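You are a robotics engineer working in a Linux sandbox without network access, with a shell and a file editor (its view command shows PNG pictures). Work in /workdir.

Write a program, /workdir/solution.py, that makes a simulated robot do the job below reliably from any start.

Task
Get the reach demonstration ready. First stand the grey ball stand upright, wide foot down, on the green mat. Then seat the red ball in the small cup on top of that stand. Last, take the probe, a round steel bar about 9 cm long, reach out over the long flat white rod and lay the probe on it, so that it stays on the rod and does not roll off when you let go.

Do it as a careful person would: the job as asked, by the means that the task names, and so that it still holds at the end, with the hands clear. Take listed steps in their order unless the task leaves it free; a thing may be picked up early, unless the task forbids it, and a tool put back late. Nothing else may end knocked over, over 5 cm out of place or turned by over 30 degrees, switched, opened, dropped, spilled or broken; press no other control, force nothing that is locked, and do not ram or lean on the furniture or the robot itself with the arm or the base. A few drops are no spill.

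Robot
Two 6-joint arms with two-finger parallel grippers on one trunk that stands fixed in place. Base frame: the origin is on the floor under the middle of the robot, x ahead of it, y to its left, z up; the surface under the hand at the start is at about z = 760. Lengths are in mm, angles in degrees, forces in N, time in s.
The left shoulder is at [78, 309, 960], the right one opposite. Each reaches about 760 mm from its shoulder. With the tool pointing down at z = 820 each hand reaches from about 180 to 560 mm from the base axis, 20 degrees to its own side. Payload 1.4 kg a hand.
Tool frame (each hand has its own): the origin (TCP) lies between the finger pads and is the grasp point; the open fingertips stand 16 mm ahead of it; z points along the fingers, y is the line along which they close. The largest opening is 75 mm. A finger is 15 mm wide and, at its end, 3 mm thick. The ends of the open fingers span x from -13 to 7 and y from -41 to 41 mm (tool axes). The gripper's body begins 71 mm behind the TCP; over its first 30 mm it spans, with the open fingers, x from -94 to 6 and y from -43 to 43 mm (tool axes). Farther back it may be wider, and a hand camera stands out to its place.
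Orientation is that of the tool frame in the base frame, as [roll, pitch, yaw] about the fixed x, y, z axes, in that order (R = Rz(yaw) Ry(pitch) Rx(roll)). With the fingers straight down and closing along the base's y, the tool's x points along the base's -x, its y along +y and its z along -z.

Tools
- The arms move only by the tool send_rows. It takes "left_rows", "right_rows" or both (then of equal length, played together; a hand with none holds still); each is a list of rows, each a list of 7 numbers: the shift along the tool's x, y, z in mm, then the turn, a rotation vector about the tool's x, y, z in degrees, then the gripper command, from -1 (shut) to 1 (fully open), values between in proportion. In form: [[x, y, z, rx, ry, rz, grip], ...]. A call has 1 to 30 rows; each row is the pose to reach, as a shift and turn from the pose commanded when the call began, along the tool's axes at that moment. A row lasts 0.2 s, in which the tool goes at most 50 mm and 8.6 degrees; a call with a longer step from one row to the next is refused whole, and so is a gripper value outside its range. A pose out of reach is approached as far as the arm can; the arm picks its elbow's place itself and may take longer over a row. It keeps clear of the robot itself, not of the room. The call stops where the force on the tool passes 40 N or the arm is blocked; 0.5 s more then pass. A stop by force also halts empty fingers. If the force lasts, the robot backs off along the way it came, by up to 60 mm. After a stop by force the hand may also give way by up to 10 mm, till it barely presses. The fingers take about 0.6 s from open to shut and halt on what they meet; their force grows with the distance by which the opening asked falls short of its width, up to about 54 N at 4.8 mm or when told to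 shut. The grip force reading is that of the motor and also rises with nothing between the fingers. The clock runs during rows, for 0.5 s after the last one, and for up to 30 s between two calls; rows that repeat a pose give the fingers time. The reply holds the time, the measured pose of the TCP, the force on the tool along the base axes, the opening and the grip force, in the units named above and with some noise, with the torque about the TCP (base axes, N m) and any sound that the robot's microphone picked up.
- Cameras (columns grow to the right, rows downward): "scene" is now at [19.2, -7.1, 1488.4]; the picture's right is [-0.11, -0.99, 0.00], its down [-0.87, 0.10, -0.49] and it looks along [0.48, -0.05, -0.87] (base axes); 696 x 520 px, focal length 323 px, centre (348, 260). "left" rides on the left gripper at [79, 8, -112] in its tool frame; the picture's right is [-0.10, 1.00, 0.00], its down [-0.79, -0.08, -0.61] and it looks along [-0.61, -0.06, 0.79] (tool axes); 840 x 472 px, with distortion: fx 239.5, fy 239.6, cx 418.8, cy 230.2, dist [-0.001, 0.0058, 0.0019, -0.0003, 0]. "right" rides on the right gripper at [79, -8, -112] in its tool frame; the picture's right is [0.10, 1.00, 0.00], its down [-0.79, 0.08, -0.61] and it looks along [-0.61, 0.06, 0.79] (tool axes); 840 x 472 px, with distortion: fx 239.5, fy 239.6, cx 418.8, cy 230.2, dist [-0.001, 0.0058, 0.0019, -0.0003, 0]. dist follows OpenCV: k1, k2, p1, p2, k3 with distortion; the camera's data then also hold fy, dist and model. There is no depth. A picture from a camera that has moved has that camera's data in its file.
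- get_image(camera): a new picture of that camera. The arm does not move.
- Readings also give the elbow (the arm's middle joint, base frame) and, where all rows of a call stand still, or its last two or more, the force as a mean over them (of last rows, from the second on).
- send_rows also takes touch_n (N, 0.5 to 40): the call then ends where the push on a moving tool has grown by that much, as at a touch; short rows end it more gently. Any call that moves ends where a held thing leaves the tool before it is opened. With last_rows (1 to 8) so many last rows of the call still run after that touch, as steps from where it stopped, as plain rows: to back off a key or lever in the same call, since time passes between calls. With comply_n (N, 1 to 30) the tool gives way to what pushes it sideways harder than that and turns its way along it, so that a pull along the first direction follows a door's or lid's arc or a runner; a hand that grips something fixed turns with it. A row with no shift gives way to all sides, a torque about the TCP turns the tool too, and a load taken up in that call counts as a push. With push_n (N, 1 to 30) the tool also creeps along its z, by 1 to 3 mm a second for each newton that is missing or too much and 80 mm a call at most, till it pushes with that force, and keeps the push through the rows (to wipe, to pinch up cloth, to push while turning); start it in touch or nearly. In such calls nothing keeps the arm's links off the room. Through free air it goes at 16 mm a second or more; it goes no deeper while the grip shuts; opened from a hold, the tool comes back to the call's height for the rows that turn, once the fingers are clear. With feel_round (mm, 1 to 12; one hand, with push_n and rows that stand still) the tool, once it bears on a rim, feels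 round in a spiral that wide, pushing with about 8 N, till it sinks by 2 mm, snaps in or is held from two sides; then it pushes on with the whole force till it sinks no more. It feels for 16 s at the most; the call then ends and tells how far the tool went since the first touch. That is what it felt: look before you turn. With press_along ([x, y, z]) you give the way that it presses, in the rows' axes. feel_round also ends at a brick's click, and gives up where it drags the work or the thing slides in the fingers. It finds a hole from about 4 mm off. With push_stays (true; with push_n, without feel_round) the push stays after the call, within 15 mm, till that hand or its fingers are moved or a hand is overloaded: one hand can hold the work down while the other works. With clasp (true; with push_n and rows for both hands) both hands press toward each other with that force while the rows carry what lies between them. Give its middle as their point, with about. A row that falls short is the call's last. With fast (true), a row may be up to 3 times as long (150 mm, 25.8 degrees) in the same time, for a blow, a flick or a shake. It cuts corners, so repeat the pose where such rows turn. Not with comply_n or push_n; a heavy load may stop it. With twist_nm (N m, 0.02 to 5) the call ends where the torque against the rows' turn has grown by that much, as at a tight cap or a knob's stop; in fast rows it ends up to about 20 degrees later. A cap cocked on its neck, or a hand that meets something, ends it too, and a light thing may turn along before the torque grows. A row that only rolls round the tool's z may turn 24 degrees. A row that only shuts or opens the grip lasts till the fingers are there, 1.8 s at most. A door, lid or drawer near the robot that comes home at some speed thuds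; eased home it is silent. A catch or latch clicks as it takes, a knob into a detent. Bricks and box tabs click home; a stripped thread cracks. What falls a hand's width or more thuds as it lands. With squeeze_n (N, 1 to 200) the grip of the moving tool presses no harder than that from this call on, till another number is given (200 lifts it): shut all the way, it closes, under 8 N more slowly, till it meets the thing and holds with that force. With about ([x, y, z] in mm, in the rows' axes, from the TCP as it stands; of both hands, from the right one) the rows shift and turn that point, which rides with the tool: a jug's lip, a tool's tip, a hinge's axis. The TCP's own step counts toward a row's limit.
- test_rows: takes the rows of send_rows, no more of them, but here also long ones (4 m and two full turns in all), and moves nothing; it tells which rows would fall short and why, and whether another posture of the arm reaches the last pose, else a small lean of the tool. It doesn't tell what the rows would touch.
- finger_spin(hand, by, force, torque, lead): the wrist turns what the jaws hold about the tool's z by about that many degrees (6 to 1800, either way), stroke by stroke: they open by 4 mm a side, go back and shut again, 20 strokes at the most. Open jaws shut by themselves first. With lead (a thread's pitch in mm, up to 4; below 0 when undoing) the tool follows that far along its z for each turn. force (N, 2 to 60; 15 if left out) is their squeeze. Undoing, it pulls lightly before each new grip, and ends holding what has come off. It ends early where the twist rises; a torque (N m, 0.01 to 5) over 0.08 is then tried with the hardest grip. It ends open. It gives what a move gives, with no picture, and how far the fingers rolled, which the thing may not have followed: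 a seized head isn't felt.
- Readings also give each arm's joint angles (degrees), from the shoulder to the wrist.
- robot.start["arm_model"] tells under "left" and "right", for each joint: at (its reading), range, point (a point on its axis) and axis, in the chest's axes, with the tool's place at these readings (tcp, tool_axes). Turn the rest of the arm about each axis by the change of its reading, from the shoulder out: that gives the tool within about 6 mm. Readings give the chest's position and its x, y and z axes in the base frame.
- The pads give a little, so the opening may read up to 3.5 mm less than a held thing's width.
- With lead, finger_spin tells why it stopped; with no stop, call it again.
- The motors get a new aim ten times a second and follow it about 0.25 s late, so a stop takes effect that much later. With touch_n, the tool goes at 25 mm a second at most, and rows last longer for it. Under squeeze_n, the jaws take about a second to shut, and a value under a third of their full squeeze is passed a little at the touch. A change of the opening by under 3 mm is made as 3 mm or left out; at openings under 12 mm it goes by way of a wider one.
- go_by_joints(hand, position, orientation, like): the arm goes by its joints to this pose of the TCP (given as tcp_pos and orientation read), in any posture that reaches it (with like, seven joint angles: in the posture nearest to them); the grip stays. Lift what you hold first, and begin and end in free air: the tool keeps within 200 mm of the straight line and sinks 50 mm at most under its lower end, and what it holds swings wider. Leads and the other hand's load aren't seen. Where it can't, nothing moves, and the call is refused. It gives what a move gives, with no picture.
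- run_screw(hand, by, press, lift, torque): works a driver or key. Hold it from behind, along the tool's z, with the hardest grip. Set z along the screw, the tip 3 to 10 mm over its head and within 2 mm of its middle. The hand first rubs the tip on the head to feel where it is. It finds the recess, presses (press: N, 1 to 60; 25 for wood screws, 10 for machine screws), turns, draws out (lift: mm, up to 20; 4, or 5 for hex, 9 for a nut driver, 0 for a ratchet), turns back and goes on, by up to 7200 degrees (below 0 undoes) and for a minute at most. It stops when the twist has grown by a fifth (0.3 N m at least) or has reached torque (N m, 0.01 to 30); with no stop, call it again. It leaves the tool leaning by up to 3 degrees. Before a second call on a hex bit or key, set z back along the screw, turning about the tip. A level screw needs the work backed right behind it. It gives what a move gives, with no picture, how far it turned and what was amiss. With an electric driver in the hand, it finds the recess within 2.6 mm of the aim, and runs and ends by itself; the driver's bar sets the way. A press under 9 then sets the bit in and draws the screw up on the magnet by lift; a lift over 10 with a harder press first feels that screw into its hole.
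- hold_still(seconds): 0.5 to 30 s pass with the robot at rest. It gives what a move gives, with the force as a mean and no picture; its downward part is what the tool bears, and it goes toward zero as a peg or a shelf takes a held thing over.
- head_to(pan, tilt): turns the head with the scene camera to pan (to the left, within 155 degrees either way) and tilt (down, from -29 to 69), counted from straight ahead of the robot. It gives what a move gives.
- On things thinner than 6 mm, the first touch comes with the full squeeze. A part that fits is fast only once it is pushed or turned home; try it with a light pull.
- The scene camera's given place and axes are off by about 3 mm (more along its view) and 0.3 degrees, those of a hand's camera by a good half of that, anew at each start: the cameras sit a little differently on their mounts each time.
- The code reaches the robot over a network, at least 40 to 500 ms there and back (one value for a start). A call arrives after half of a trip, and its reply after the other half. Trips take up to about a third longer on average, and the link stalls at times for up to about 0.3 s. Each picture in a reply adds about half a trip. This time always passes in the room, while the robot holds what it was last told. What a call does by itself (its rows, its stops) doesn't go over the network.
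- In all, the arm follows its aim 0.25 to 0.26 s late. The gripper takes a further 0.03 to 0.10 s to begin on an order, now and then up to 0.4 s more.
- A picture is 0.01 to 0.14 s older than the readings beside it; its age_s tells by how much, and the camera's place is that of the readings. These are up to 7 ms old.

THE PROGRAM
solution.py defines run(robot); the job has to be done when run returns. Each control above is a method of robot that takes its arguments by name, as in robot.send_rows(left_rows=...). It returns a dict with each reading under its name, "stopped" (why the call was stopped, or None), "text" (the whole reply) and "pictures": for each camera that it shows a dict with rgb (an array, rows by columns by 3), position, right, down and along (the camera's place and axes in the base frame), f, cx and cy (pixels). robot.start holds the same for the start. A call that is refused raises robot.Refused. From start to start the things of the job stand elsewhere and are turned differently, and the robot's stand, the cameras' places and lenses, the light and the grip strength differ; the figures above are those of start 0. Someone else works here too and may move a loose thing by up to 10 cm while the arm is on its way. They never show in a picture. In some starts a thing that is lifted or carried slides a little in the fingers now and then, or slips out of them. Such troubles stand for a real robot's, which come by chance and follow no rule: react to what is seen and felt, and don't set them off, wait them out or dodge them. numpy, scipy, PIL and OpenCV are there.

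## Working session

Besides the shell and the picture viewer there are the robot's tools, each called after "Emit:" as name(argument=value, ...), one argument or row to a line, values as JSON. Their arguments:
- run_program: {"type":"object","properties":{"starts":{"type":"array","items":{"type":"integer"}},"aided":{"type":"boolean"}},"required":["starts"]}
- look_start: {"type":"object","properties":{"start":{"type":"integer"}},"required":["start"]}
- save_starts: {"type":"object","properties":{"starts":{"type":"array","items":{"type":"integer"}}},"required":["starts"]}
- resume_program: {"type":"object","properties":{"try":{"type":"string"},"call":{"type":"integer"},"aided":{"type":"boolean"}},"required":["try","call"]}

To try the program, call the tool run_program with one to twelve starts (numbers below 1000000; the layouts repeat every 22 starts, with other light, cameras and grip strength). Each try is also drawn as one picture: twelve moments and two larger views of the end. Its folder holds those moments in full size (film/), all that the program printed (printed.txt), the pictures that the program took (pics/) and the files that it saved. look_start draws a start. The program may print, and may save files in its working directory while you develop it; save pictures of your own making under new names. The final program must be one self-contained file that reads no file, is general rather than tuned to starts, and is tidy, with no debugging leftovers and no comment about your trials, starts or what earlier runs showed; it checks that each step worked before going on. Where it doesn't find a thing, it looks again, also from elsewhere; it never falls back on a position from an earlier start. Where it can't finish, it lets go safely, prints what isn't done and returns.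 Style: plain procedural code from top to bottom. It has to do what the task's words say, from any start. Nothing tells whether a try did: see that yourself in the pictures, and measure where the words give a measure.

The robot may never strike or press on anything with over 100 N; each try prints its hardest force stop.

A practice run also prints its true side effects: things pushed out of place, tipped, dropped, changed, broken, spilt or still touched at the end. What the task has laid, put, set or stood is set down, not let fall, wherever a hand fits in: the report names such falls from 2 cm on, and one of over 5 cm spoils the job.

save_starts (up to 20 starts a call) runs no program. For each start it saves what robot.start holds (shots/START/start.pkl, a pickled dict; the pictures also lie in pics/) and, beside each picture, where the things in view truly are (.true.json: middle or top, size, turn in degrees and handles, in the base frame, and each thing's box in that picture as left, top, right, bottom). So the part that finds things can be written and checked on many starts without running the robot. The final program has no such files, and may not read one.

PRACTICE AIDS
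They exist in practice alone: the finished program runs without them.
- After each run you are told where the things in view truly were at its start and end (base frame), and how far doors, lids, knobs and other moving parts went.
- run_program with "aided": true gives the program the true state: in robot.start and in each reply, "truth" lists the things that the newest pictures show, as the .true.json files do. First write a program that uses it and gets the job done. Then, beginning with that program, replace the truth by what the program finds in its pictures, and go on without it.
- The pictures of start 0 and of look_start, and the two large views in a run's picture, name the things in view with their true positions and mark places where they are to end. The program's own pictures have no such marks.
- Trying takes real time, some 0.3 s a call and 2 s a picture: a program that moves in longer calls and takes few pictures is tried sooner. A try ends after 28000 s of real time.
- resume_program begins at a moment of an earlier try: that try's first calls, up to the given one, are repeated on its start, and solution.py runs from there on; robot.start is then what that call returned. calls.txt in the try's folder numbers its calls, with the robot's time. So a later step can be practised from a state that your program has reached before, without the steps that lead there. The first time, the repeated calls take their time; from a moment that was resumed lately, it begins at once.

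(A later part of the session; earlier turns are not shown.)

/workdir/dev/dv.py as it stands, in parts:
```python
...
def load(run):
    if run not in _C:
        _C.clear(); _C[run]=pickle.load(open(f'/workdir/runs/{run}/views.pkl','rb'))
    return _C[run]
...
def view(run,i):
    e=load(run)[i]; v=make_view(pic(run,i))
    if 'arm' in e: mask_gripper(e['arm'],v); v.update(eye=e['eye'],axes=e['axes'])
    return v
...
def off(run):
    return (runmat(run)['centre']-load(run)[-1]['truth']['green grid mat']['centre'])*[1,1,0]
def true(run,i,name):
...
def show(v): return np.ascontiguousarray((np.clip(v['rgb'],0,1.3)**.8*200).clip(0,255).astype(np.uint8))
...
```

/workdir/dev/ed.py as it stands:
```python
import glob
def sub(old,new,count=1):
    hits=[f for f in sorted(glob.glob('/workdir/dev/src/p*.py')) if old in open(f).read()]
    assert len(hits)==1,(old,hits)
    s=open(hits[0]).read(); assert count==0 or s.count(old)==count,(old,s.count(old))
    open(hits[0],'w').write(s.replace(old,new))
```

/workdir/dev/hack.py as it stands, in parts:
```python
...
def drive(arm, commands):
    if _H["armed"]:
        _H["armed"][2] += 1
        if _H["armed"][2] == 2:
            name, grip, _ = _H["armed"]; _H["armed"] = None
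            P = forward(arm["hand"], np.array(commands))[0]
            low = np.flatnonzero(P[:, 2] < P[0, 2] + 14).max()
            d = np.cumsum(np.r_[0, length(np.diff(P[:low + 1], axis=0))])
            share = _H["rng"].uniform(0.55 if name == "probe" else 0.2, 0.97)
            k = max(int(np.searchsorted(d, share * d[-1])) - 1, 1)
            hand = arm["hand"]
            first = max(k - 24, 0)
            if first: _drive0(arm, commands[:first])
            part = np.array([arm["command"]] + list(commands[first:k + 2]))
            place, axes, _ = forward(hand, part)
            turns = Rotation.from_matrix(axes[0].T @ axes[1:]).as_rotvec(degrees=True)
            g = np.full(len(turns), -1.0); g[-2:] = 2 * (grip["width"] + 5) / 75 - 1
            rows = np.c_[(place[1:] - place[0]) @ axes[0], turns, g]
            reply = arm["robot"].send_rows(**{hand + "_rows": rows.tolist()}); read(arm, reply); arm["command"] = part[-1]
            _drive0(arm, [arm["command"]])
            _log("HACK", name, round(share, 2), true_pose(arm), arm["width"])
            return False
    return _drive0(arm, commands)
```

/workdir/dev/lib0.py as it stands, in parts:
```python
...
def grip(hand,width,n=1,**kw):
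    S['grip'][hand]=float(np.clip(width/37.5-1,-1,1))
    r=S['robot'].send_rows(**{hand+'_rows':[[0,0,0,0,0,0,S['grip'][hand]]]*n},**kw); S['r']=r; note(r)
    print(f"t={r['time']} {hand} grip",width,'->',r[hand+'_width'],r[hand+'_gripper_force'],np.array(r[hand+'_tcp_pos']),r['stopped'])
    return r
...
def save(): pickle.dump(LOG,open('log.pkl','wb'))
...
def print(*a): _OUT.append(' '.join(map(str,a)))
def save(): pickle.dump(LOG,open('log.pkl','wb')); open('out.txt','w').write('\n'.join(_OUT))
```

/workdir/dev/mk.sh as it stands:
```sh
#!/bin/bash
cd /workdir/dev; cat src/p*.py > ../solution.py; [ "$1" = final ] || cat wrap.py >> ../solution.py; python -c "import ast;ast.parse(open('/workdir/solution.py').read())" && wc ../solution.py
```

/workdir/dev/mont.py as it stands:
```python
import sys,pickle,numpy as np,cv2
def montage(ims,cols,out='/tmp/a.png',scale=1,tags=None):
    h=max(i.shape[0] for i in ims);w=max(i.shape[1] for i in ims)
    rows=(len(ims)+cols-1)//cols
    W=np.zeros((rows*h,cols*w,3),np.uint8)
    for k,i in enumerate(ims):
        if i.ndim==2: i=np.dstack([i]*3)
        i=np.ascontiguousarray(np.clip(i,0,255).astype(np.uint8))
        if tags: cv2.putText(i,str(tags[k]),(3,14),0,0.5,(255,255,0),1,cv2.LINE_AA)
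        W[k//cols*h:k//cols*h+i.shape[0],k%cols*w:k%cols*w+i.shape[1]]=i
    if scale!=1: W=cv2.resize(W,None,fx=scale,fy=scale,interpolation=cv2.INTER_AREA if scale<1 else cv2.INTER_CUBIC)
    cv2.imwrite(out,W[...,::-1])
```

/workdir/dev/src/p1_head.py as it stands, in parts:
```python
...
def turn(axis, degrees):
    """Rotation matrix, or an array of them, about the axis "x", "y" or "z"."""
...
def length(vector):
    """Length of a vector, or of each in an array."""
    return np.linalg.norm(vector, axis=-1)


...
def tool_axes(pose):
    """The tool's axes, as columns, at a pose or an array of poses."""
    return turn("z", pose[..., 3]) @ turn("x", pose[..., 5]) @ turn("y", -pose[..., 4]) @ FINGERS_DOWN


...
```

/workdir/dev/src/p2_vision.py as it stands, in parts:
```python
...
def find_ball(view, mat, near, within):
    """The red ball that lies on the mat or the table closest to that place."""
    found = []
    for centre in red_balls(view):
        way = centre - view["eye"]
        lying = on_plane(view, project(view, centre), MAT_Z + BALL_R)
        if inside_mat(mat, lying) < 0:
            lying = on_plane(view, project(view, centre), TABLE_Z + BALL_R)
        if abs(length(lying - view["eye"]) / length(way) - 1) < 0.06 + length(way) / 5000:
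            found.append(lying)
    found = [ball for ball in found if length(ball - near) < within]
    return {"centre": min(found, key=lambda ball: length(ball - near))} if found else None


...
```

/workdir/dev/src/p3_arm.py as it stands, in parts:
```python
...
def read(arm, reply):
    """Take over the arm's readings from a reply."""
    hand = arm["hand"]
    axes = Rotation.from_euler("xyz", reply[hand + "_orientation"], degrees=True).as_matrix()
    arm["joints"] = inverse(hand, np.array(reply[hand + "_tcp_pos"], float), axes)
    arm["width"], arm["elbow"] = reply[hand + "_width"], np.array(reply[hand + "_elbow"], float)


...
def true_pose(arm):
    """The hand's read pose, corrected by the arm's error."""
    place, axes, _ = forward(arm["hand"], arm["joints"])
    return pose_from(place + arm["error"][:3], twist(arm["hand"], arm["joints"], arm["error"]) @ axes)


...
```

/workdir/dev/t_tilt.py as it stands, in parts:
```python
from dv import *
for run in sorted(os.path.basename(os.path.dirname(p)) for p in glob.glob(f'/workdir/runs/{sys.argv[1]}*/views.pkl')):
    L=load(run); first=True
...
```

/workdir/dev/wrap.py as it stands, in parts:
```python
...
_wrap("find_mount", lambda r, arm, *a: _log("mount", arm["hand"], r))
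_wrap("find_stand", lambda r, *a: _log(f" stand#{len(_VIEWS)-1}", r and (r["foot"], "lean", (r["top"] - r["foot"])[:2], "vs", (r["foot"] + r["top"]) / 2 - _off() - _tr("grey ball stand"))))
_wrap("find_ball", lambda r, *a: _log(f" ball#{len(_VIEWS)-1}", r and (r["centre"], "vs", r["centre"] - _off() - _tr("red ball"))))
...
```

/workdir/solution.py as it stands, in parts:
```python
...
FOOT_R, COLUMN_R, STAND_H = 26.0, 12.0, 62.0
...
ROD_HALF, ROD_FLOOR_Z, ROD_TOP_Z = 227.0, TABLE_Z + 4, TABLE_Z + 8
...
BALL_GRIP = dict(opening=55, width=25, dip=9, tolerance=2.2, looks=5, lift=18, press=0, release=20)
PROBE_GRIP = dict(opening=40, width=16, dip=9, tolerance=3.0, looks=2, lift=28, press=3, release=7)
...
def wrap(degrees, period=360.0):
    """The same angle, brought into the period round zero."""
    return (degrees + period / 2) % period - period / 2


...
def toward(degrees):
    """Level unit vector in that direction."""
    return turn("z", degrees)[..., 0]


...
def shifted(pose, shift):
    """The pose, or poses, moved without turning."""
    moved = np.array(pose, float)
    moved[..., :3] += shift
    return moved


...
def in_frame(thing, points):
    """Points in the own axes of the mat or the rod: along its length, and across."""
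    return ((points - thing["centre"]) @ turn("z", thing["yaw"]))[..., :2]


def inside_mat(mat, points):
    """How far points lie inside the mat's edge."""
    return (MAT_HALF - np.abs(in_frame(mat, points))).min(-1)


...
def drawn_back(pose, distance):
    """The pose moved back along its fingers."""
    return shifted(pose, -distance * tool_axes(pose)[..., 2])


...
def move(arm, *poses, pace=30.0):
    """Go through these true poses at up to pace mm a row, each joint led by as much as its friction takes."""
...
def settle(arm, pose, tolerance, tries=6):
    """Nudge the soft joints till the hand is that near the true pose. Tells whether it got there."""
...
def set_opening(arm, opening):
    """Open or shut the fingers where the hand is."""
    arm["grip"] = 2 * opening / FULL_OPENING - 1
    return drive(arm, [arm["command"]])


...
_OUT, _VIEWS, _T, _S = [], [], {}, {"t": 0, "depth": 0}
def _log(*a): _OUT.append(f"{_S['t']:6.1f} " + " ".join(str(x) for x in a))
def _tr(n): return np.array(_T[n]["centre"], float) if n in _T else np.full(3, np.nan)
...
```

```bash
cd /workdir/dev && f(){ awk -v a=$2 -v b=$3 '$1>=a&&$1<=b' ../runs/018_start$1/out.txt | sed -E 's/ +/ /g; s/ sd \[[^]]*\]//; s/ lead.*//' | cut -c1-140; }; f 47 374 443 | grep -v "mat \|rod#\|stand#\|seated\|laid\|open 40\|open 75"; echo; f 48 150 253 | grep "stand#\|seated\|mat "; python - <<'E'
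from dv import *
from PIL import Image
ims=[show(view('018_start51',i))[40:340,240:600] for i in (50,51,52)]
Image.fromarray(np.hstack(ims)).save('/tmp/a.png')
print([load('018_start51')[i]['truth']['white rod'].get('foot_top_z') for i in (50,51,52)])
E
```

```text
 374.1 probe#46 [ 323.4 -118.4 768. ] 74.0 0.68 vs [ 1. -2.8 0. ] 2.0
 374.1 CHOOSE right [ 323.4 -118.4 775. 74. 0. 0. ] [ 261.8 -150.9 779. 95.6 0. 0. ]
 381.9 move True [ 323.4 -118.4 865. 74. 0. 0. ] miss [-1.6 -0.7 -1. ] w 74.8
 383.1 look#47 right True err [-0.5 5.8 3.5 0.4 -1.9 -1.2 0.1] at [ 320.4 -114.6 865. 74. 0.1 -0.1]
 383.1 probe#47 [ 321. -118.2 768. ] 74.0 0.68 vs [-1.4 -2.6 0. ] 2.0
 386.8 move True [ 321. -118.2 820. 74. 0. 0. ] miss [-0.9 -0.7 -0.7] w 39.7
 386.8 settle True miss [-0.9 -0.7 -0.7]
 386.8 look#48 right True err [-1.3 7.3 3.1 0.6 -1.9 -1.2 0.3] at [ 319.4 -117.4 818.9 74.1 -0. -0. ]
 386.8 probe#48 [ 322. -117.2 768. ] 68.0 0.67 vs [-0.4 -1.7 0. ] -4.0
 390.5 move True [ 322. -117.2 775. 68. 0. 0. ] miss [-1.6 0.3 3.9] w 39.7
 399.3 settle False miss [-1.2 -0.2 3.8]
 400.5 open 0 -> 15.1 [ 322.3 -117.9 778.5 68.1 -0.3 -0. ]
 402.9 STOP send_rows stopped in row 7 right hand: the held thing left the tool; the commanded pose is now the measured one 74.8 0.0
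 402.9 move False [ 322.3 -117.9 806.5 68.1 -0.3 -0. ] miss [ 1.4 -0.2 -0.4] w 0.0
 414.1 probe#49 [ 338.4 -127.2 768. ] 66.0 0.68 vs [ 0. -3.6 0. ] 0.0
 414.1 CHOOSE right [ 339.4 -125.1 776.5 66. -15. 0. ] [ 261.6 -148.6 780.5 95.6 -15. 0. ]
 422.3 move True [ 348.8 -103.8 863.5 66. -15. 0. ] miss [-0.9 0.9 -0. ] w 75.1
 423.5 look#50 right True err [ 0.1 7.8 1.2 0.3 -2.1 -1.1 0.2] at [ 349.6 -102.5 861.4 65.8 -14.9 0.1]
 423.5 probe#50 [ 335.4 -126.6 768. ] 66.0 0.74 vs [-3. -3.1 0. ] 0.0
 427.2 move True [ 341. -113.9 820. 66. -15. 0. ] miss [ 0.1 -0.6 -0.3] w 40.0
 427.2 settle True miss [ 0.1 -0.6 -0.3]
 427.2 look#51 right True err [-0.3 8.8 0.6 0.4 -2.1 -1.1 0.3] at [ 340.8 -113.5 819.1 66.2 -15.1 -0. ]
 427.2 probe#51 [ 335.7 -126.1 768. ] 66.0 0.68 vs [-2.7 -2.6 0. ] 0.0
 431.0 move True [ 336.7 -124.1 776.5 66. -15. 0. ] miss [-0.4 0.2 3.6] w 40.0
 439.6 settle False miss [-0.4 0.1 3.3]
 440.9 open 0 -> 14.9 [ 335.4 -124.6 779.8 66. -15.5 0.1]
 442.9 STOP send_rows stopped in row 7 right hand: the held thing left the tool; the commanded pose is now the measured one 74.8 0.0
 442.9 move False [ 335.4 -124.6 807.8 66. -15.5 0.1] miss [ 0.3 -0. -1.4] w 0.0

 156.3 mat [644.2 15.2 763. ] -0.08 True off [8.2 5.2 0. ]
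 156.3 stand#26 [467.3 133.9 763. ] lean [-0.8 0.4] vs [-1.2 -0.1 0. ]
 156.3 seated False
 193.1 mat [644.2 15.1 763. ] -0.08 True off [8.2 5.1 0. ]
 193.1 stand#30 [467.3 133.9 763. ] lean [-0.8 0.4] vs [-1.2 -0.1 0. ]
 193.1 seated False
 221.0 stand#34 [469.1 134.7 763. ] lean [-2.4 4.4] vs [-0.2 2.7 0. ]
 224.4 stand#35 [469.1 134.3 763. ] lean [-1.2 -0.8] vs [ 0.4 -0.3 0. ]
 232.8 stand#36 [469.1 134.7 763. ] lean [-0.8 -2.4] vs [ 0.6 -0.7 0. ]
 235.2 stand#37 [469.1 134.7 763. ] lean [-0.8 -2.4] vs [ 0.6 -0.7 0. ]
 252.6 mat [644.2 15.2 763. ] -0.1 True off [8.2 5.2 0. ]
 252.6 stand#38 [478.3 138.7 763. ] lean [ 6. -0.8] vs [5.2 0.1 0. ]
 252.6 seated True
[[760.0, 768.0], [760.0, 768.0], [782.0, 797.0]]
```

View /tmp/a.png

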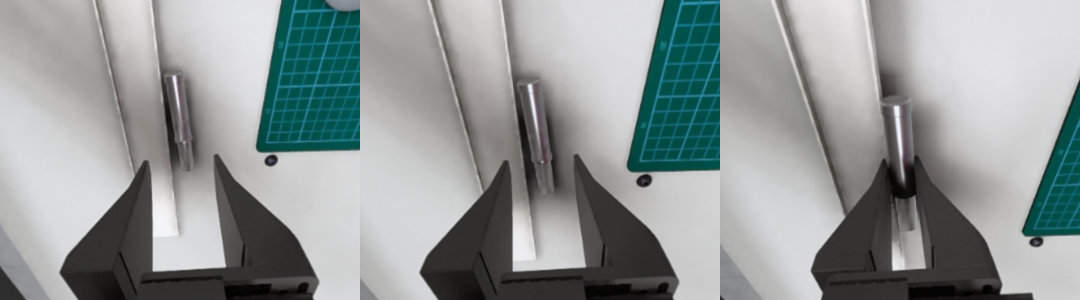

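```bash
cd /workdir/dev && cat > t_seat.py <<'E'
from dv import *
out=[]
for run in sorted(os.path.basename(os.path.dirname(p)) for p in glob.glob(f'/workdir/runs/{sys.argv[1]}*/views.pkl')):
    L=load(run)
    if 'green grid mat' not in L[-1]['truth']: continue
    idx=[i for i,e in enumerate(L) if 'arm' in e and e['arm']['grip']==-1 and e['arm']['width']>18 and e['truth']['red ball']['centre'][2]>820 and length(np.subtract(e['truth']['red ball']['centre'],e['truth']['grey ball stand']['centre'])[:2])<20]
    if not idx: continue
    i=idx[-1]
    if i+1>=len(L): continue
    T=lambda k,n:np.array(L[k]['truth'][n]['centre'])
    p=true_pose(L[i]['arm'])
    out.append(f"{run[9:]}: off {length((T(i,'red ball')-T(i,'grey ball stand'))[:2]):.0f} moved {length((T(i+1,'grey ball stand')-T(i,'grey ball stand'))[:2]):.0f} p{p[4]:.0f}")
print('; '.join(out))
E
python t_seat.py '01[4-8]'; awk '$1>=235&&$1<=250' ../runs/018_start48/out.txt | sed -E 's/ +/ /g; s/ sd \[[^]]*\]//' | cut -c1-140
```

```text
10: off 2 moved 0 p44; 11: off 1 moved 0 p19; 14: off 2 moved 4 p45; 15: off 1 moved 8 p9; 8: off 7 moved 0 p24; 9: off 1 moved 0 p10; 16: off 1 moved 0 p20; 18: off 2 moved 0 p24; 20: off 1 moved 4 p29; 24: off 3 moved 4 p29; 41: off 1 moved 0 p0; 22: off 4 moved 0 p20; 23: off 1 moved 4 p29; 25: off 1 moved 0 p15; 26: off 1 moved 1 p14; 27: off 1 moved 0 p4; 28: off 1 moved 2 p14; 29: off 1 moved 0 p19; 30: off 2 moved 7 p29; 39: off 1 moved 6 p5; 63: off 1 moved 0 p0; 31: off 2 moved 0 p20; 32: off 1 moved 0 p15; 33: off 2 moved 4 p15; 34: off 2 moved 7 p44; 35: off 3 moved 0 p24; 36: off 1 moved 0 p14; 37: off 2 moved 5 p20; 38: off 1 moved 7 p24; 40: off 4 moved 2 p24; 42: off 2 moved 6 p30; 43: off 3 moved 0 p15; 61: off 1 moved 5 p4; 44: off 3 moved 2 p20; 46: off 1 moved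 5 p29; 47: off 2 moved 10 p29; 48: off 0 moved 3 p15; 49: off 2 moved 4 p30; 50: off 0 moved 1 p20; 51: off 1 moved 9 p15
 235.2 settle True miss [-0.6 0.4 -0.6] lead [-0.8 0.8 -1.9 0.8 1.1 1.8]
 235.2 look#37 left True err [ 8.1 3.6 4.4 0.1 -2.2 0.6 1.3] at [468.5 136.3 849.7 -59.6 24.4 -0.2]
 235.2 stand#37 [469.1 134.7 763. ] lean [-0.8 -2.4] vs [ 0.6 -0.7 0. ]
 235.2 held [2.4 0. 7.5] [2.4 0. 9.5] vs [ 1.1 -1.4 -1.9]
 237.6 settle True miss [0.7 0. 1.1] lead [-0.8 -0.9 -0.8 -0.7 0.7 0.5]
 237.6 settle True miss [0.7 0. 1.1] lead [-0.8 -0.9 -0.8 -0.7 0.7 0.5]
 239.7 move True [467.5 133.8 843.3 -59.6 24.4 -0.2] miss [-0.2 0.2 0. ] w 23.2
 239.7 settle True miss [-0.2 0.2 0. ] lead [-1.1 1. 0.9 -1.1 -0.7 -1.2]
 241.0 open 45 -> 45.0 [468.7 133.2 843.5 -59.7 24.8 -0.1]
 248.0 open 75.0 -> 75.0 [ 282.6 210.4 1001.1 -22. 0.3 0. ]
```

```bash
cd /workdir/dev && cat > t_seat2.py <<'E'
from dv import *
import re
out=[]
for run in sorted(os.path.basename(os.path.dirname(p)) for p in glob.glob(f'/workdir/runs/{sys.argv[1]}*/views.pkl')):
    L=load(run)
    if 'green grid mat' not in L[-1]['truth']: continue
    idx=[i for i,e in enumerate(L) if 'arm' in e and e['arm']['grip']==-1 and e['arm']['width']>18 and e['truth']['red ball']['centre'][2]>820 and length(np.subtract(e['truth']['red ball']['centre'],e['truth']['grey ball stand']['centre'])[:2])<20]
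    if not idx or idx[-1]+1>=len(L): continue
    i=idx[-1]; T=lambda k,n:np.array(L[k]['truth'][n]['centre'])
    p=true_pose(L[i]['arm']); txt=open(f'/workdir/runs/{run}/out.txt').read()
    q=[np.array(m[2].split(),float) for m in re.finditer(r'([\d.]+) +open 45 -> [\d.]+ \[([^\]]+)\]',txt) if float(m[1])>L[i]['t']][0]
    tip=(q[:3]+np.array([[x,y,16] for x in (-7,6) for y in (-12,12)])@tool_axes(q).T)[:,2].min()-825
    d=(T(i+1,'grey ball stand')-T(i,'grey ball stand'))@turn('z',p[3])
    out.append((tip,T(i,'red ball')[2]+q[2]-p[2]-833.7,d[0],d[1]))
out=np.array(sorted(out)); print('tip',out[:,0],'\nball',out[:,1],'\ndx',out[:,2].round(),'\ndy',out[:,3].round())
E
python t_seat2.py '01[4-8]'
```

```text
Traceback (most recent call last):
  File "/workdir/dev/t_seat2.py", line 11, in <module>
    q=[np.array(m[2].split(),float) for m in re.finditer(r'([\d.]+) +open 45 -> [\d.]+ \[([^\]]+)\]',txt) if float(m[1])>L[i]['t']][0]
      ~~~~~~~~~~~~~~~~~~~~~~~~~~~~~~~~~~~~~~~~~~~~~~~~~~~~~~~~~~~~~~~~~~~~~~~~~~~~~~~~~~~~~~~~~~~~~~~~~~~~~~~~~~~~~~~~~~~~~~~~~~~~~^^^
IndexError: list index out of range
```

```bash
cd /workdir/dev && sed -i 's/if float(m\[1\])>L\[i\]\[.t.\]\]\[0\]/if float(m[1])>L[i]["t"]]\n    if not q: continue\n    q=q[0]/' t_seat2.py && python t_seat2.py '01[4-8]'
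```

```text
tip [-6.1 -5.7 -3.1 -2.2 -1.7 -1.6 -1.5 -1.5 -0.9 -0.7 -0.5 -0.4 -0.3 -0.3  0.4  0.6  1.   1.   1.   1.1  1.5  1.5  1.6  1.6  1.8  1.8  2.   2.   2.1  2.1  2.4  2.5  2.6
  2.6  2.6  2.6  2.7  2.9  3.1] 
ball [-1.8 -2.  -1.4 -5.  -3.4 -2.   0.7  2.1 -1.2 -2.  -1.6  1.1  1.4  2.2 -0.9  0.4  1.2 -0.2  1.5  2.   3.   1.6  1.7  5.5  1.9  3.9  2.4  1.7  2.1  0.6  2.8  2.5  4.2
  3.   4.3  2.3  6.   1.6  3.8] 
dx [ 3.  0.  2.  2.  0.  0.  2.  6.  0.  0.  0. -1.  0.  5.  0.  2.  0.  0.  4.  2.  0.  0.  0.  1.  0. -2.  0.  0.  0. -0.  1. -0.  2.  0. -1.  4.  1.  0.  2.] 
dy [-2.  0.  3. -1.  0.  0. -6. -8.  0.  1.  0. -8.  0. -4.  0.  5.  0.  0.  6.  1.  0.  0.  0. -5.  0. -5.  2.  0.  0. -1. -8.  4. -3.  0.  6.  1.  7.  0.  4.]
```

```bash
cd /workdir/dev && python - <<'E'
from ed import sub
sub('''def pick_up(arm, mat, thing, pose, grip, find):
    """Close in on a thing, measuring it anew on the way, and grip it. Gives the thing as last seen."""
''','''def close_in(arm, mat, thing, pose, grip, find):
    """Bring the open fingers round a thing, measuring it anew on the way. Gives the thing as last seen."""
''')
sub('''        settle(arm, drawn_back(pose, distance), 0.6 * grip["tolerance"] + distance / 30)
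    set_opening(arm, 0)
''','''        settle(arm, drawn_back(pose, distance), 0.6 * grip["tolerance"] + distance / 30)
    return thing


def pick_up(arm, mat, thing, pose, grip, find):
    """Close in on a thing and grip it. Gives the thing as last seen, if the fingers hold it."""
    thing = close_in(arm, mat, thing, pose, grip, find)
    if thing is None:
        return None
    set_opening(arm, 0)
''')
sub('''def lay_probe(arms, scene):''','''def roll_clear(arm, mat, probe, rod, pose):
    """Roll the probe away from the rod's side, with a fingertip that passes just over the rim."""
    if close_in(arm, mat, probe, pose, dict(PROBE_GRIP, dip=-2, tolerance=2.0), find_probe):
        across = np.sign(in_frame(rod, probe["centre"])[1]) * toward(rod["yaw"] + 90)
        way = toward(probe["yaw"] + 90)
        move(arm, shifted(true_pose(arm), 40 * np.sign(way @ across) * way), pace=3.0)


def lay_probe(arms, scene):''')
sub('''    probe = arm and pick_up(arm, mat, probe, take, PROBE_GRIP, find_probe)
''','''    if arm and lies_beside(rod, probe):
        roll_clear(arm, mat, probe, rod, take)
        return
    probe = arm and pick_up(arm, mat, probe, take, PROBE_GRIP, find_probe)
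''')
sub('''def steps_left(scene):''','''def lies_beside(rod, probe):
    """Whether the probe lies so near the rod's side that the fingers would shut on the rim too."""
    along, across = np.abs(in_frame(rod, probe["centre"]))
    return along < ROD_HALF + 15 and 22 < across < 45 and abs(wrap(probe["yaw"] - rod["yaw"], 180)) < 45


def steps_left(scene):''')
sub('''    done = [stand and inside_mat(scene["mat"], stand["foot"]) > FOOT_R + 6,
            ball and "seated" in ball,
''','''    seated = ball and "seated" in ball
    done = [stand and inside_mat(scene["mat"], stand["foot"]) > FOOT_R + (0 if seated else 14),
            seated,
''')
E
cat > hack2.py <<'E'

# ================= DEV: where is the stand after each sub-step of the release =================
def _peek(arm, tag):
    arm["robot"].get_image(camera=arm["hand"]); _VIEWS.pop()
    p = true_pose(arm)
    _log("PEEK", tag, _tr("grey ball stand"), _T["grey ball stand"].get("tilt"), "ball", _tr("red ball"), "tcp", p[:4], arm["width"])
_put0 = put_down
def put_down(arm, pose, grip):
    if grip is not BALL_GRIP: return _put0(arm, pose, grip)
    above, below = shifted(pose, [0, 0, 7]), shifted(pose, [0, 0, -grip["press"]])
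    if length(true_pose(arm)[:3] - above[:3]) > 5:
        move(arm, above, pace=6.0)
    settle(arm, above, 2); _peek(arm, "above")
    move(arm, below, pace=3.0); _peek(arm, "down ")
    settle(arm, below, grip["press"] + 1.5, tries=2); _peek(arm, "settl")
    set_opening(arm, grip["width"] + grip["release"]); _peek(arm, "open ")
    move(arm, drawn_back(true_pose(arm), 68), pace=20.0); _peek(arm, "back ")
E
./mk.sh; sed 's/^_HACK = .*/_HACK = "probe"/; s/uniform(0.55 if name == "probe" else 0.2, 0.97)/uniform(0.82, 0.93)/' hack.py >> ../solution.py; cat hack2.py >> ../solution.py
```

```text
 1424  9289 70616 ../solution.py
```

Emit:
run_program(
  starts=[51,47,34,52,53,54],
  aided=true,
)

```text
start 51: the program ran to its end; ended at 313 s after 225 calls; force stops 0; side effects: none; picture: runs/019_start51/film.png
truly, at the start (base frame, mm): grey ball stand middle [439.0, 300.0, 793.0], turned -90.0 degrees; green grid mat middle [686.0, 160.0, 761.0], turned -90.0 degrees; red ball middle [606.0, 274.0, 775.0], turned -133.0 degrees; ball stand cup top [437.0, 300.0, 819.0], turned -90.0 degrees; steel probe middle [534.0, -49.0, 768.0], turned 116.0 degrees; white rod middle [352.0, 118.0, 764.0], turned 93.0 degrees; grave key middle [437.0, -309.0, 791.0], slid to -0.0 (shut 0.0, open 3.0); esc key middle [457.0, -299.0, 793.0], slid to -0.0 (shut 0.0, open 3.0); tab key middle [422.0, -322.0, 790.0], slid to -0.0 (shut 0.0, open 3.0); caps key middle [406.0, -332.0, 788.0], slid to -0.0 (shut 0.0, open 3.0); ctrl key middle [371.0, -347.0, 785.0], slid to -0.0 (shut 0.0, open 3.0); media web key middle [485.0, -290.0, 793.0], slid to -0.0 (shut 0.0, open 1.0); shift key middle [392.0, -345.0, 787.0], slid to -0.0 (shut 0.0, open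 3.0); one key middle [446.0, -326.0, 791.0], slid to -0.0 (shut 0.0, open 3.0); letter q key middle [433.0, -343.0, 790.0], slid to -0.0 (shut 0.0, open 3.0); media mail key middle [493.0, -307.0, 793.0], slid to -0.0 (shut 0.0, open 1.0)
truly, at the end (base frame, mm): grey ball stand middle [517.0, 167.0, 794.0], turned -89.0 degrees; green grid mat middle [686.0, 160.0, 761.0], turned -90.0 degrees; red ball middle [517.0, 167.0, 834.0], turned -143.0 degrees; ball stand cup top [517.0, 167.0, 820.0], turned -89.0 degrees; steel probe middle [349.0, 111.0, 770.0], turned 92.0 degrees; white rod middle [351.0, 118.0, 764.0], turned 93.0 degrees; alt key middle [394.0, -392.0, 785.0], slid to -0.0 (shut 0.0, open 3.0); fn key middle [383.0, -371.0, 785.0], slid to -0.0 (shut 0.0, open 3.0); ctrl key middle [371.0, -347.0, 785.0], slid to -0.0 (shut 0.0, open 3.0); space key middle [429.0, -462.0, 785.0], slid to -0.0 (shut 0.0, open 3.0); letter x key middle [414.0, -390.0, 787.0], slid to -0.0 (shut 0.0, open 3.0); letter z key middle [405.0, -373.0, 787.0], slid to -0.0 (shut 0.0, open 3.0); letter c key middle [423.0, -407.0, 787.0], slid to -0.0 (shut 0.0, open 3.0); letter v key middle [431.0, -424.0, 787.0], slid to -0.0 (shut 0.0, open 3.0); shift key middle [392.0, -345.0, 787.0], slid to -0.0 (shut 0.0, open 3.0); letter b key middle [440.0, -441.0, 787.0], slid to -0.0 (shut 0.0, open 3.0)
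truly, parts that move: grave key slides from 0 (shut) to 3 (open) mm: -0 at the start, -0 to -0 on the way, -0 at the end; esc key slides from 0 (shut) to 3 (open) mm: -0 at the start, -0 to -0 on the way, -0 at the end; tab key slides from 0 (shut) to 3 (open) mm: -0 at the start, -0 to -0 on the way, -0 at the end; caps key slides from 0 (shut) to 3 (open) mm: -0 at the start, -0 to -0 on the way, -0 at the end; ctrl key slides from 0 (shut) to 3 (open) mm: -0 at the start, -0 to -0 on the way, -0 at the end; media web key slides from 0 (shut) to 1 (open) mm: -0 at the start, -0 to -0 on the way, -0 at the end; shift key slides from 0 (shut) to 3 (open) mm: -0 at the start, -0 to -0 on the way, -0 at the end; one key slides from 0 (shut) to 3 (open) mm: -0 at the start, -0 to -0 on the way, -0 at the end
Done: stand on the mat, ball in the cup, probe on the rod
t 313.1 pics 50 tries 6 stops 2

start 47: the program ran to its end; ended at 382 s after 233 calls; force stops 0; side effects: none; picture: runs/019_start47/film.png
truly, at the start (base frame, mm): grey ball stand middle [439.0, 150.0, 793.0], turned -90.0 degrees; green grid mat middle [686.0, 10.0, 761.0], turned -90.0 degrees; red ball middle [566.0, -56.0, 775.0], turned -89.0 degrees; ball stand cup top [437.0, 150.0, 819.0], turned -90.0 degrees; steel probe middle [495.0, -187.0, 768.0], turned -161.0 degrees; white rod middle [264.0, -149.0, 764.0], turned -85.0 degrees; blue cube middle [570.0, 600.0, 775.0], turned -79.0 degrees; esc key middle [457.0, -449.0, 793.0], slid to -0.0 (shut 0.0, open 3.0); grave key middle [437.0, -459.0, 791.0], slid to -0.0 (shut 0.0, open 3.0); media web key middle [485.0, -440.0, 793.0], slid to -0.0 (shut 0.0, open 1.0); tab key middle [422.0, -472.0, 790.0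], slid to -0.0 (shut 0.0, open 3.0); paper letter x middle [548.0, 237.0, 762.0], turned -90.0 degrees; caps key middle [406.0, -482.0, 788.0], slid to -0.0 (shut 0.0, open 3.0); one key middle [446.0, -476.0, 791.0], slid to -0.0 (shut 0.0, open 3.0); media mail key middle [493.0, -457.0, 793.0], slid to -0.0 (shut 0.0, open 1.0); ctrl key middle [371.0, -497.0, 785.0], slid to -0.0 (shut 0.0, open 3.0)
truly, at the end (base frame, mm): grey ball stand middle [516.0, 35.0, 794.0], turned -69.0 degrees; green grid mat middle [686.0, 10.0, 761.0], turned -90.0 degrees; red ball middle [516.0, 35.0, 834.0], turned -88.0 degrees; ball stand cup top [516.0, 35.0, 820.0], turned -69.0 degrees; steel probe middle [266.0, -149.0, 770.0], turned -84.0 degrees; white rod middle [263.0, -150.0, 764.0], turned -85.0 degrees; ctrl key middle [371.0, -497.0, 785.0], slid to -0.0 (shut 0.0, open 3.0); fn key middle [383.0, -521.0, 785.0], slid to -0.0 (shut 0.0, open 3.0); shift key middle [392.0, -495.0, 787.0], slid to -0.0 (shut 0.0, open 3.0); alt key middle [394.0, -542.0, 785.0], slid to -0.0 (shut 0.0, open 3.0); letter z key middle [405.0, -523.0, 787.0], slid to -0.0 (shut 0.0, open 3.0); caps key middle [406.0, -482.0, 788.0], slid to -0.0 (shut 0.0, open 3.0); letter x key middle [414.0, -540.0, 787.0], slid to -0.0 (shut 0.0, open 3.0); letter a key middle [418.0, -506.0, 788.0], slid to -0.0 (shut 0.0, open 3.0); tab key middle [422.0, -472.0, 790.0], slid to -0.0 (shut 0.0, open 3.0); letter s key middle [427.0, -523.0, 788.0], slid to -0.0 (shut 0.0, open 3.0)
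truly, parts that move: esc key slides from 0 (shut) to 3 (open) mm: -0 at the start, -0 to -0 on the way, -0 at the end; grave key slides from 0 (shut) to 3 (open) mm: -0 at the start, -0 to -0 on the way, -0 at the end; media web key slides from 0 (shut) to 1 (open) mm: -0 at the start, -0 to -0 on the way, -0 at the end; tab key slides from 0 (shut) to 3 (open) mm: -0 at the start, -0 to -0 on the way, -0 at the end; caps key slides from 0 (shut) to 3 (open) mm: -0 at the start, -0 to -0 on the way, -0 at the end; one key slides from 0 (shut) to 3 (open) mm: -0 at the start, -0 to -0 on the way, -0 at the end; media mail key slides from 0 (shut) to 1 (open) mm: -0 at the start, -0 to -0 on the way, -0 at the end; ctrl key slides from 0 (shut) to 3 (open) mm: -0 at the start, -0 to -0 on the way, -0 at the end
Done: stand on the mat, ball in the cup, probe on the rod
t 381.7 pics 49 tries 5 stops 0

start 34: the program ran to its end; ended at 182 s after 140 calls; force stops 0; side effects: none; picture: runs/019_start34/film.png
truly, at the start (base frame, mm): grey ball stand middle [389.0, 150.0, 793.0], turned -90.0 degrees; green grid mat middle [636.0, 10.0, 761.0], turned -90.0 degrees; red ball middle [465.0, -57.0, 775.0], turned 30.0 degrees; ball stand cup top [387.0, 150.0, 819.0], turned -90.0 degrees; steel probe middle [509.0, -212.0, 768.0], turned 170.0 degrees; white rod middle [270.0, -76.0, 764.0], turned 106.0 degrees; paper letter x middle [498.0, 237.0, 762.0], turned -90.0 degrees; aluminium profile post middle [678.0, -164.0, 840.0], turned -88.0 degrees; media web key middle [435.0, -440.0, 793.0], slid to -0.0 (shut 0.0, open 1.0); esc key middle [407.0, -449.0, 793.0], slid to -0.0 (shut 0.0, open 3.0); grave key middle [387.0, -459.0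, 791.0], slid to -0.0 (shut 0.0, open 3.0); tab key middle [372.0, -472.0, 790.0], slid to -0.0 (shut 0.0, open 3.0); media mail key middle [443.0, -457.0, 793.0], slid to -0.0 (shut 0.0, open 1.0); one key middle [396.0, -476.0, 791.0], slid to -0.0 (shut 0.0, open 3.0); caps key middle [356.0, -482.0, 788.0], slid to -0.0 (shut 0.0, open 3.0); media find key middle [452.0, -474.0, 793.0], slid to -0.0 (shut 0.0, open 1.0)
truly, at the end (base frame, mm): grey ball stand middle [469.0, 110.0, 794.0], turned -91.0 degrees; green grid mat middle [636.0, 10.0, 761.0], turned -90.0 degrees; red ball middle [469.0, 110.0, 834.0], turned 28.0 degrees; ball stand cup top [469.0, 110.0, 820.0], turned -91.0 degrees; steel probe middle [265.0, -89.0, 770.0], turned -77.0 degrees; white rod middle [270.0, -76.0, 764.0], turned 106.0 degrees; ctrl key middle [321.0, -497.0, 785.0], slid to -0.0 (shut 0.0, open 3.0); fn key middle [333.0, -521.0, 785.0], slid to -0.0 (shut 0.0, open 3.0); shift key middle [342.0, -495.0, 787.0], slid to -0.0 (shut 0.0, open 3.0); alt key middle [344.0, -542.0, 785.0], slid to -0.0 (shut 0.0, open 3.0); letter z key middle [355.0, -523.0, 787.0], slid to -0.0 (shut 0.0, open 3.0); caps key middle [356.0, -482.0, 788.0], slid to -0.0 (shut 0.0, open 3.0); letter x key middle [364.0, -540.0, 787.0], slid to -0.0 (shut 0.0, open 3.0); letter a key middle [368.0, -506.0, 788.0], slid to -0.0 (shut 0.0, open 3.0); tab key middle [372.0, -472.0, 790.0], slid to -0.0 (shut 0.0, open 3.0); letter s key middle [377.0, -523.0, 788.0], slid to -0.0 (shut 0.0, open 3.0)
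truly, parts that move: media web key slides from 0 (shut) to 1 (open) mm: -0 at the start, -0 to -0 on the way, -0 at the end; esc key slides from 0 (shut) to 3 (open) mm: -0 at the start, -0 to -0 on the way, -0 at the end; grave key slides from 0 (shut) to 3 (open) mm: -0 at the start, -0 to -0 on the way, -0 at the end; tab key slides from 0 (shut) to 3 (open) mm: -0 at the start, -0 to -0 on the way, -0 at the end; media mail key slides from 0 (shut) to 1 (open) mm: -0 at the start, -0 to -0 on the way, -0 at the end; one key slides from 0 (shut) to 3 (open) mm: -0 at the start, -0 to -0 on the way, -0 at the end; caps key slides from 0 (shut) to 3 (open) mm: -0 at the start, -0 to -0 on the way, -0 at the end; media find key slides from 0 (shut) to 1 (open) mm: -0 at the start, -0 to -0 on the way, -0 at the end
Done: stand on the mat, ball in the cup, probe on the rod
t 181.7 pics 34 tries 3 stops 0

start 52: the program ran to its end; ended at 246 s after 176 calls; force stops 0; side effects: none; picture: runs/019_start52/film.png
truly, at the start (base frame, mm): grey ball stand middle [389.0, 300.0, 793.0], turned -90.0 degrees; green grid mat middle [636.0, 160.0, 761.0], turned -90.0 degrees; red ball middle [451.0, 226.0, 775.0], turned 36.0 degrees; ball stand cup top [387.0, 300.0, 819.0], turned -90.0 degrees; steel probe middle [556.0, -83.0, 768.0], turned 109.0 degrees; white rod middle [303.0, 133.0, 764.0], turned 84.0 degrees; paper letter x middle [498.0, 387.0, 762.0], turned -90.0 degrees; esc key middle [407.0, -299.0, 793.0], slid to -0.0 (shut 0.0, open 3.0); grave key middle [387.0, -309.0, 791.0], slid to -0.0 (shut 0.0, open 3.0); media web key middle [435.0, -290.0, 793.0], slid to -0.0 (shut 0.0, open 1.0); tab key middle [372.0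, -322.0, 790.0], slid to -0.0 (shut 0.0, open 3.0); caps key middle [356.0, -332.0, 788.0], slid to -0.0 (shut 0.0, open 3.0); one key middle [396.0, -326.0, 791.0], slid to -0.0 (shut 0.0, open 3.0); media mail key middle [443.0, -307.0, 793.0], slid to -0.0 (shut 0.0, open 1.0); ctrl key middle [321.0, -347.0, 785.0], slid to -0.0 (shut 0.0, open 3.0); shift key middle [342.0, -345.0, 787.0], slid to -0.0 (shut 0.0, open 3.0)
truly, at the end (base frame, mm): grey ball stand middle [568.0, 247.0, 794.0], turned -90.0 degrees; green grid mat middle [636.0, 160.0, 761.0], turned -90.0 degrees; red ball middle [568.0, 247.0, 834.0], turned 39.0 degrees; ball stand cup top [568.0, 247.0, 820.0], turned -90.0 degrees; steel probe middle [304.0, 137.0, 770.0], turned 85.0 degrees; white rod middle [304.0, 133.0, 764.0], turned 85.0 degrees; alt key middle [344.0, -392.0, 785.0], slid to -0.0 (shut 0.0, open 3.0); fn key middle [333.0, -371.0, 785.0], slid to -0.0 (shut 0.0, open 3.0); space key middle [379.0, -462.0, 785.0], slid to -0.0 (shut 0.0, open 3.0); ctrl key middle [321.0, -347.0, 785.0], slid to -0.0 (shut 0.0, open 3.0); letter x key middle [364.0, -390.0, 787.0], slid to -0.0 (shut 0.0, open 3.0); letter c key middle [373.0, -407.0, 787.0], slid to -0.0 (shut 0.0, open 3.0); letter z key middle [355.0, -373.0, 787.0], slid to -0.0 (shut 0.0, open 3.0); letter v key middle [381.0, -424.0, 787.0], slid to -0.0 (shut 0.0, open 3.0); letter b key middle [390.0, -441.0, 787.0], slid to -0.0 (shut 0.0, open 3.0); shift key middle [342.0, -345.0, 787.0], slid to -0.0 (shut 0.0, open 3.0)
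truly, parts that move: esc key slides from 0 (shut) to 3 (open) mm: -0 at the start, -0 to -0 on the way, -0 at the end; grave key slides from 0 (shut) to 3 (open) mm: -0 at the start, -0 to -0 on the way, -0 at the end; media web key slides from 0 (shut) to 1 (open) mm: -0 at the start, -0 to -0 on the way, -0 at the end; tab key slides from 0 (shut) to 3 (open) mm: -0 at the start, -0 to -0 on the way, -0 at the end; caps key slides from 0 (shut) to 3 (open) mm: -0 at the start, -0 to -0 on the way, -0 at the end; one key slides from 0 (shut) to 3 (open) mm: -0 at the start, -0 to -0 on the way, -0 at the end; media mail key slides from 0 (shut) to 1 (open) mm: -0 at the start, -0 to -0 on the way, -0 at the end; ctrl key slides from 0 (shut) to 3 (open) mm: -0 at the start, -0 to -0 on the way, -0 at the end
Done: stand on the mat, ball in the cup, probe on the rod
t 245.4 pics 35 tries 4 stops 0

start 53: the program ran to its end; ended at 358 s after 229 calls; force stops 0; side effects: none; picture: runs/019_start53/film.png
truly, at the start (base frame, mm): grey ball stand middle [387.0, 49.0, 793.0], turned 179.0 degrees; green grid mat middle [636.0, -40.0, 761.0], turned -90.0 degrees; red ball middle [571.0, -19.0, 775.0], turned 123.0 degrees; ball stand cup top [385.0, 49.0, 819.0], turned 179.0 degrees; steel probe middle [598.0, -273.0, 768.0], turned -150.0 degrees; white rod middle [271.0, -202.0, 764.0], turned -98.0 degrees; paper letter x middle [498.0, 187.0, 762.0], turned -90.0 degrees; esc key middle [407.0, -499.0, 793.0], slid to -0.0 (shut 0.0, open 3.0); media web key middle [435.0, -490.0, 793.0], slid to -0.0 (shut 0.0, open 1.0); grave key middle [387.0, -509.0, 791.0], slid to -0.0 (shut 0.0, open 3.0); aluminium profile post middle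 [678.0, -214.0, 840.0], turned -88.0 degrees; tab key middle [372.0, -522.0, 790.0], slid to -0.0 (shut 0.0, open 3.0); black notched shim middle [672.0, -1.0, 764.0], turned -90.0 degrees; media mail key middle [443.0, -507.0, 793.0], slid to -0.0 (shut 0.0, open 1.0); caps key middle [356.0, -532.0, 788.0], slid to -0.0 (shut 0.0, open 3.0); one key middle [396.0, -526.0, 791.0], slid to -0.0 (shut 0.0, open 3.0)
truly, at the end (base frame, mm): grey ball stand middle [467.0, 56.0, 794.0], turned 179.0 degrees; green grid mat middle [636.0, -40.0, 761.0], turned -90.0 degrees; red ball middle [467.0, 56.0, 834.0], turned 124.0 degrees; ball stand cup top [467.0, 56.0, 820.0], turned 179.0 degrees; steel probe middle [274.0, -164.0, 770.0], turned -99.0 degrees; white rod middle [269.0, -202.0, 764.0], turned -99.0 degrees; ctrl key middle [321.0, -547.0, 785.0], slid to -0.0 (shut 0.0, open 3.0); fn key middle [333.0, -571.0, 785.0], slid to -0.0 (shut 0.0, open 3.0); shift key middle [342.0, -545.0, 787.0], slid to -0.0 (shut 0.0, open 3.0); caps key middle [356.0, -532.0, 788.0], slid to -0.0 (shut 0.0, open 3.0); alt key middle [344.0, -592.0, 785.0], slid to -0.0 (shut 0.0, open 3.0); letter z key middle [355.0, -573.0, 787.0], slid to -0.0 (shut 0.0, open 3.0); letter a key middle [368.0, -556.0, 788.0], slid to -0.0 (shut 0.0, open 3.0); tab key middle [372.0, -522.0, 790.0], slid to -0.0 (shut 0.0, open 3.0); letter x key middle [364.0, -590.0, 787.0], slid to -0.0 (shut 0.0, open 3.0); letter s key middle [377.0, -573.0, 788.0], slid to -0.0 (shut 0.0, open 3.0)
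truly, parts that move: esc key slides from 0 (shut) to 3 (open) mm: -0 at the start, -0 to -0 on the way, -0 at the end; media web key slides from 0 (shut) to 1 (open) mm: -0 at the start, -0 to -0 on the way, -0 at the end; grave key slides from 0 (shut) to 3 (open) mm: -0 at the start, -0 to -0 on the way, -0 at the end; tab key slides from 0 (shut) to 3 (open) mm: -0 at the start, -0 to -0 on the way, -0 at the end; media mail key slides from 0 (shut) to 1 (open) mm: -0 at the start, -0 to -0 on the way, -0 at the end; caps key slides from 0 (shut) to 3 (open) mm: -0 at the start, -0 to -0 on the way, -0 at the end; one key slides from 0 (shut) to 3 (open) mm: -0 at the start, -0 to -0 on the way, -0 at the end; ctrl key slides from 0 (shut) to 3 (open) mm: -0 at the start, -0 to -0 on the way, -0 at the end
Done: stand on the mat, ball in the cup, probe on the rod
t 357.6 pics 53 tries 5 stops 0

start 54: the program ran to its end; ended at 225 s after 158 calls; force stops 0; side effects: none; picture: runs/019_start54/film.png
truly, at the start (base frame, mm): grey ball stand middle [389.0, 200.0, 793.0], turned -90.0 degrees; green grid mat middle [636.0, 60.0, 761.0], turned -90.0 degrees; red ball middle [547.0, 8.0, 775.0], turned 127.0 degrees; ball stand cup top [387.0, 200.0, 819.0], turned -90.0 degrees; steel probe middle [488.0, -207.0, 768.0], turned 156.0 degrees; white rod middle [292.0, -39.0, 764.0], turned 96.0 degrees; esc key middle [407.0, -399.0, 793.0], slid to -0.0 (shut 0.0, open 3.0); paper letter x middle [497.0, 287.0, 762.0], turned -90.0 degrees; grave key middle [387.0, -409.0, 791.0], slid to -0.0 (shut 0.0, open 3.0); blue cube middle [520.0, 650.0, 775.0], turned -79.0 degrees; media web key middle [435.0, -390.0, 793.0], slid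 to -0.0 (shut 0.0, open 1.0); tab key middle [372.0, -422.0, 790.0], slid to -0.0 (shut 0.0, open 3.0); caps key middle [356.0, -432.0, 788.0], slid to -0.0 (shut 0.0, open 3.0); one key middle [396.0, -426.0, 791.0], slid to -0.0 (shut 0.0, open 3.0); media mail key middle [444.0, -407.0, 793.0], slid to -0.0 (shut 0.0, open 1.0); ctrl key middle [322.0, -447.0, 785.0], slid to -0.0 (shut 0.0, open 3.0)
truly, at the end (base frame, mm): grey ball stand middle [542.0, 137.0, 794.0], turned -87.0 degrees; green grid mat middle [636.0, 60.0, 761.0], turned -90.0 degrees; red ball middle [542.0, 137.0, 834.0], turned 114.0 degrees; ball stand cup top [542.0, 137.0, 820.0], turned -87.0 degrees; steel probe middle [283.0, -27.0, 770.0], turned -88.0 degrees; white rod middle [292.0, -39.0, 764.0], turned 96.0 degrees; ctrl key middle [322.0, -447.0, 785.0], slid to -0.0 (shut 0.0, open 3.0); fn key middle [333.0, -471.0, 785.0], slid to -0.0 (shut 0.0, open 3.0); alt key middle [344.0, -492.0, 785.0], slid to -0.0 (shut 0.0, open 3.0); shift key middle [342.0, -445.0, 787.0], slid to -0.0 (shut 0.0, open 3.0); letter z key middle [356.0, -473.0, 787.0], slid to -0.0 (shut 0.0, open 3.0); letter x key middle [364.0, -490.0, 787.0], slid to -0.0 (shut 0.0, open 3.0); caps key middle [356.0, -432.0, 788.0], slid to -0.0 (shut 0.0, open 3.0); letter c key middle [373.0, -507.0, 787.0], slid to -0.0 (shut 0.0, open 3.0); letter a key middle [368.0, -456.0, 788.0], slid to -0.0 (shut 0.0, open 3.0); letter s key middle [377.0, -473.0, 788.0], slid to -0.0 (shut 0.0, open 3.0)
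truly, parts that move: esc key slides from 0 (shut) to 3 (open) mm: -0 at the start, -0 to -0 on the way, -0 at the end; grave key slides from 0 (shut) to 3 (open) mm: -0 at the start, -0 to -0 on the way, -0 at the end; media web key slides from 0 (shut) to 1 (open) mm: -0 at the start, -0 to -0 on the way, -0 at the end; tab key slides from 0 (shut) to 3 (open) mm: -0 at the start, -0 to -0 on the way, -0 at the end; caps key slides from 0 (shut) to 3 (open) mm: -0 at the start, -0 to -0 on the way, -0 at the end; one key slides from 0 (shut) to 3 (open) mm: -0 at the start, -0 to -0 on the way, -0 at the end; media mail key slides from 0 (shut) to 1 (open) mm: -0 at the start, -0 to -0 on the way, -0 at the end; ctrl key slides from 0 (shut) to 3 (open) mm: -0 at the start, -0 to -0 on the way, -0 at the end
Done: stand on the mat, ball in the cup, probe on the rod
t 225.0 pics 37 tries 3 stops 0
```

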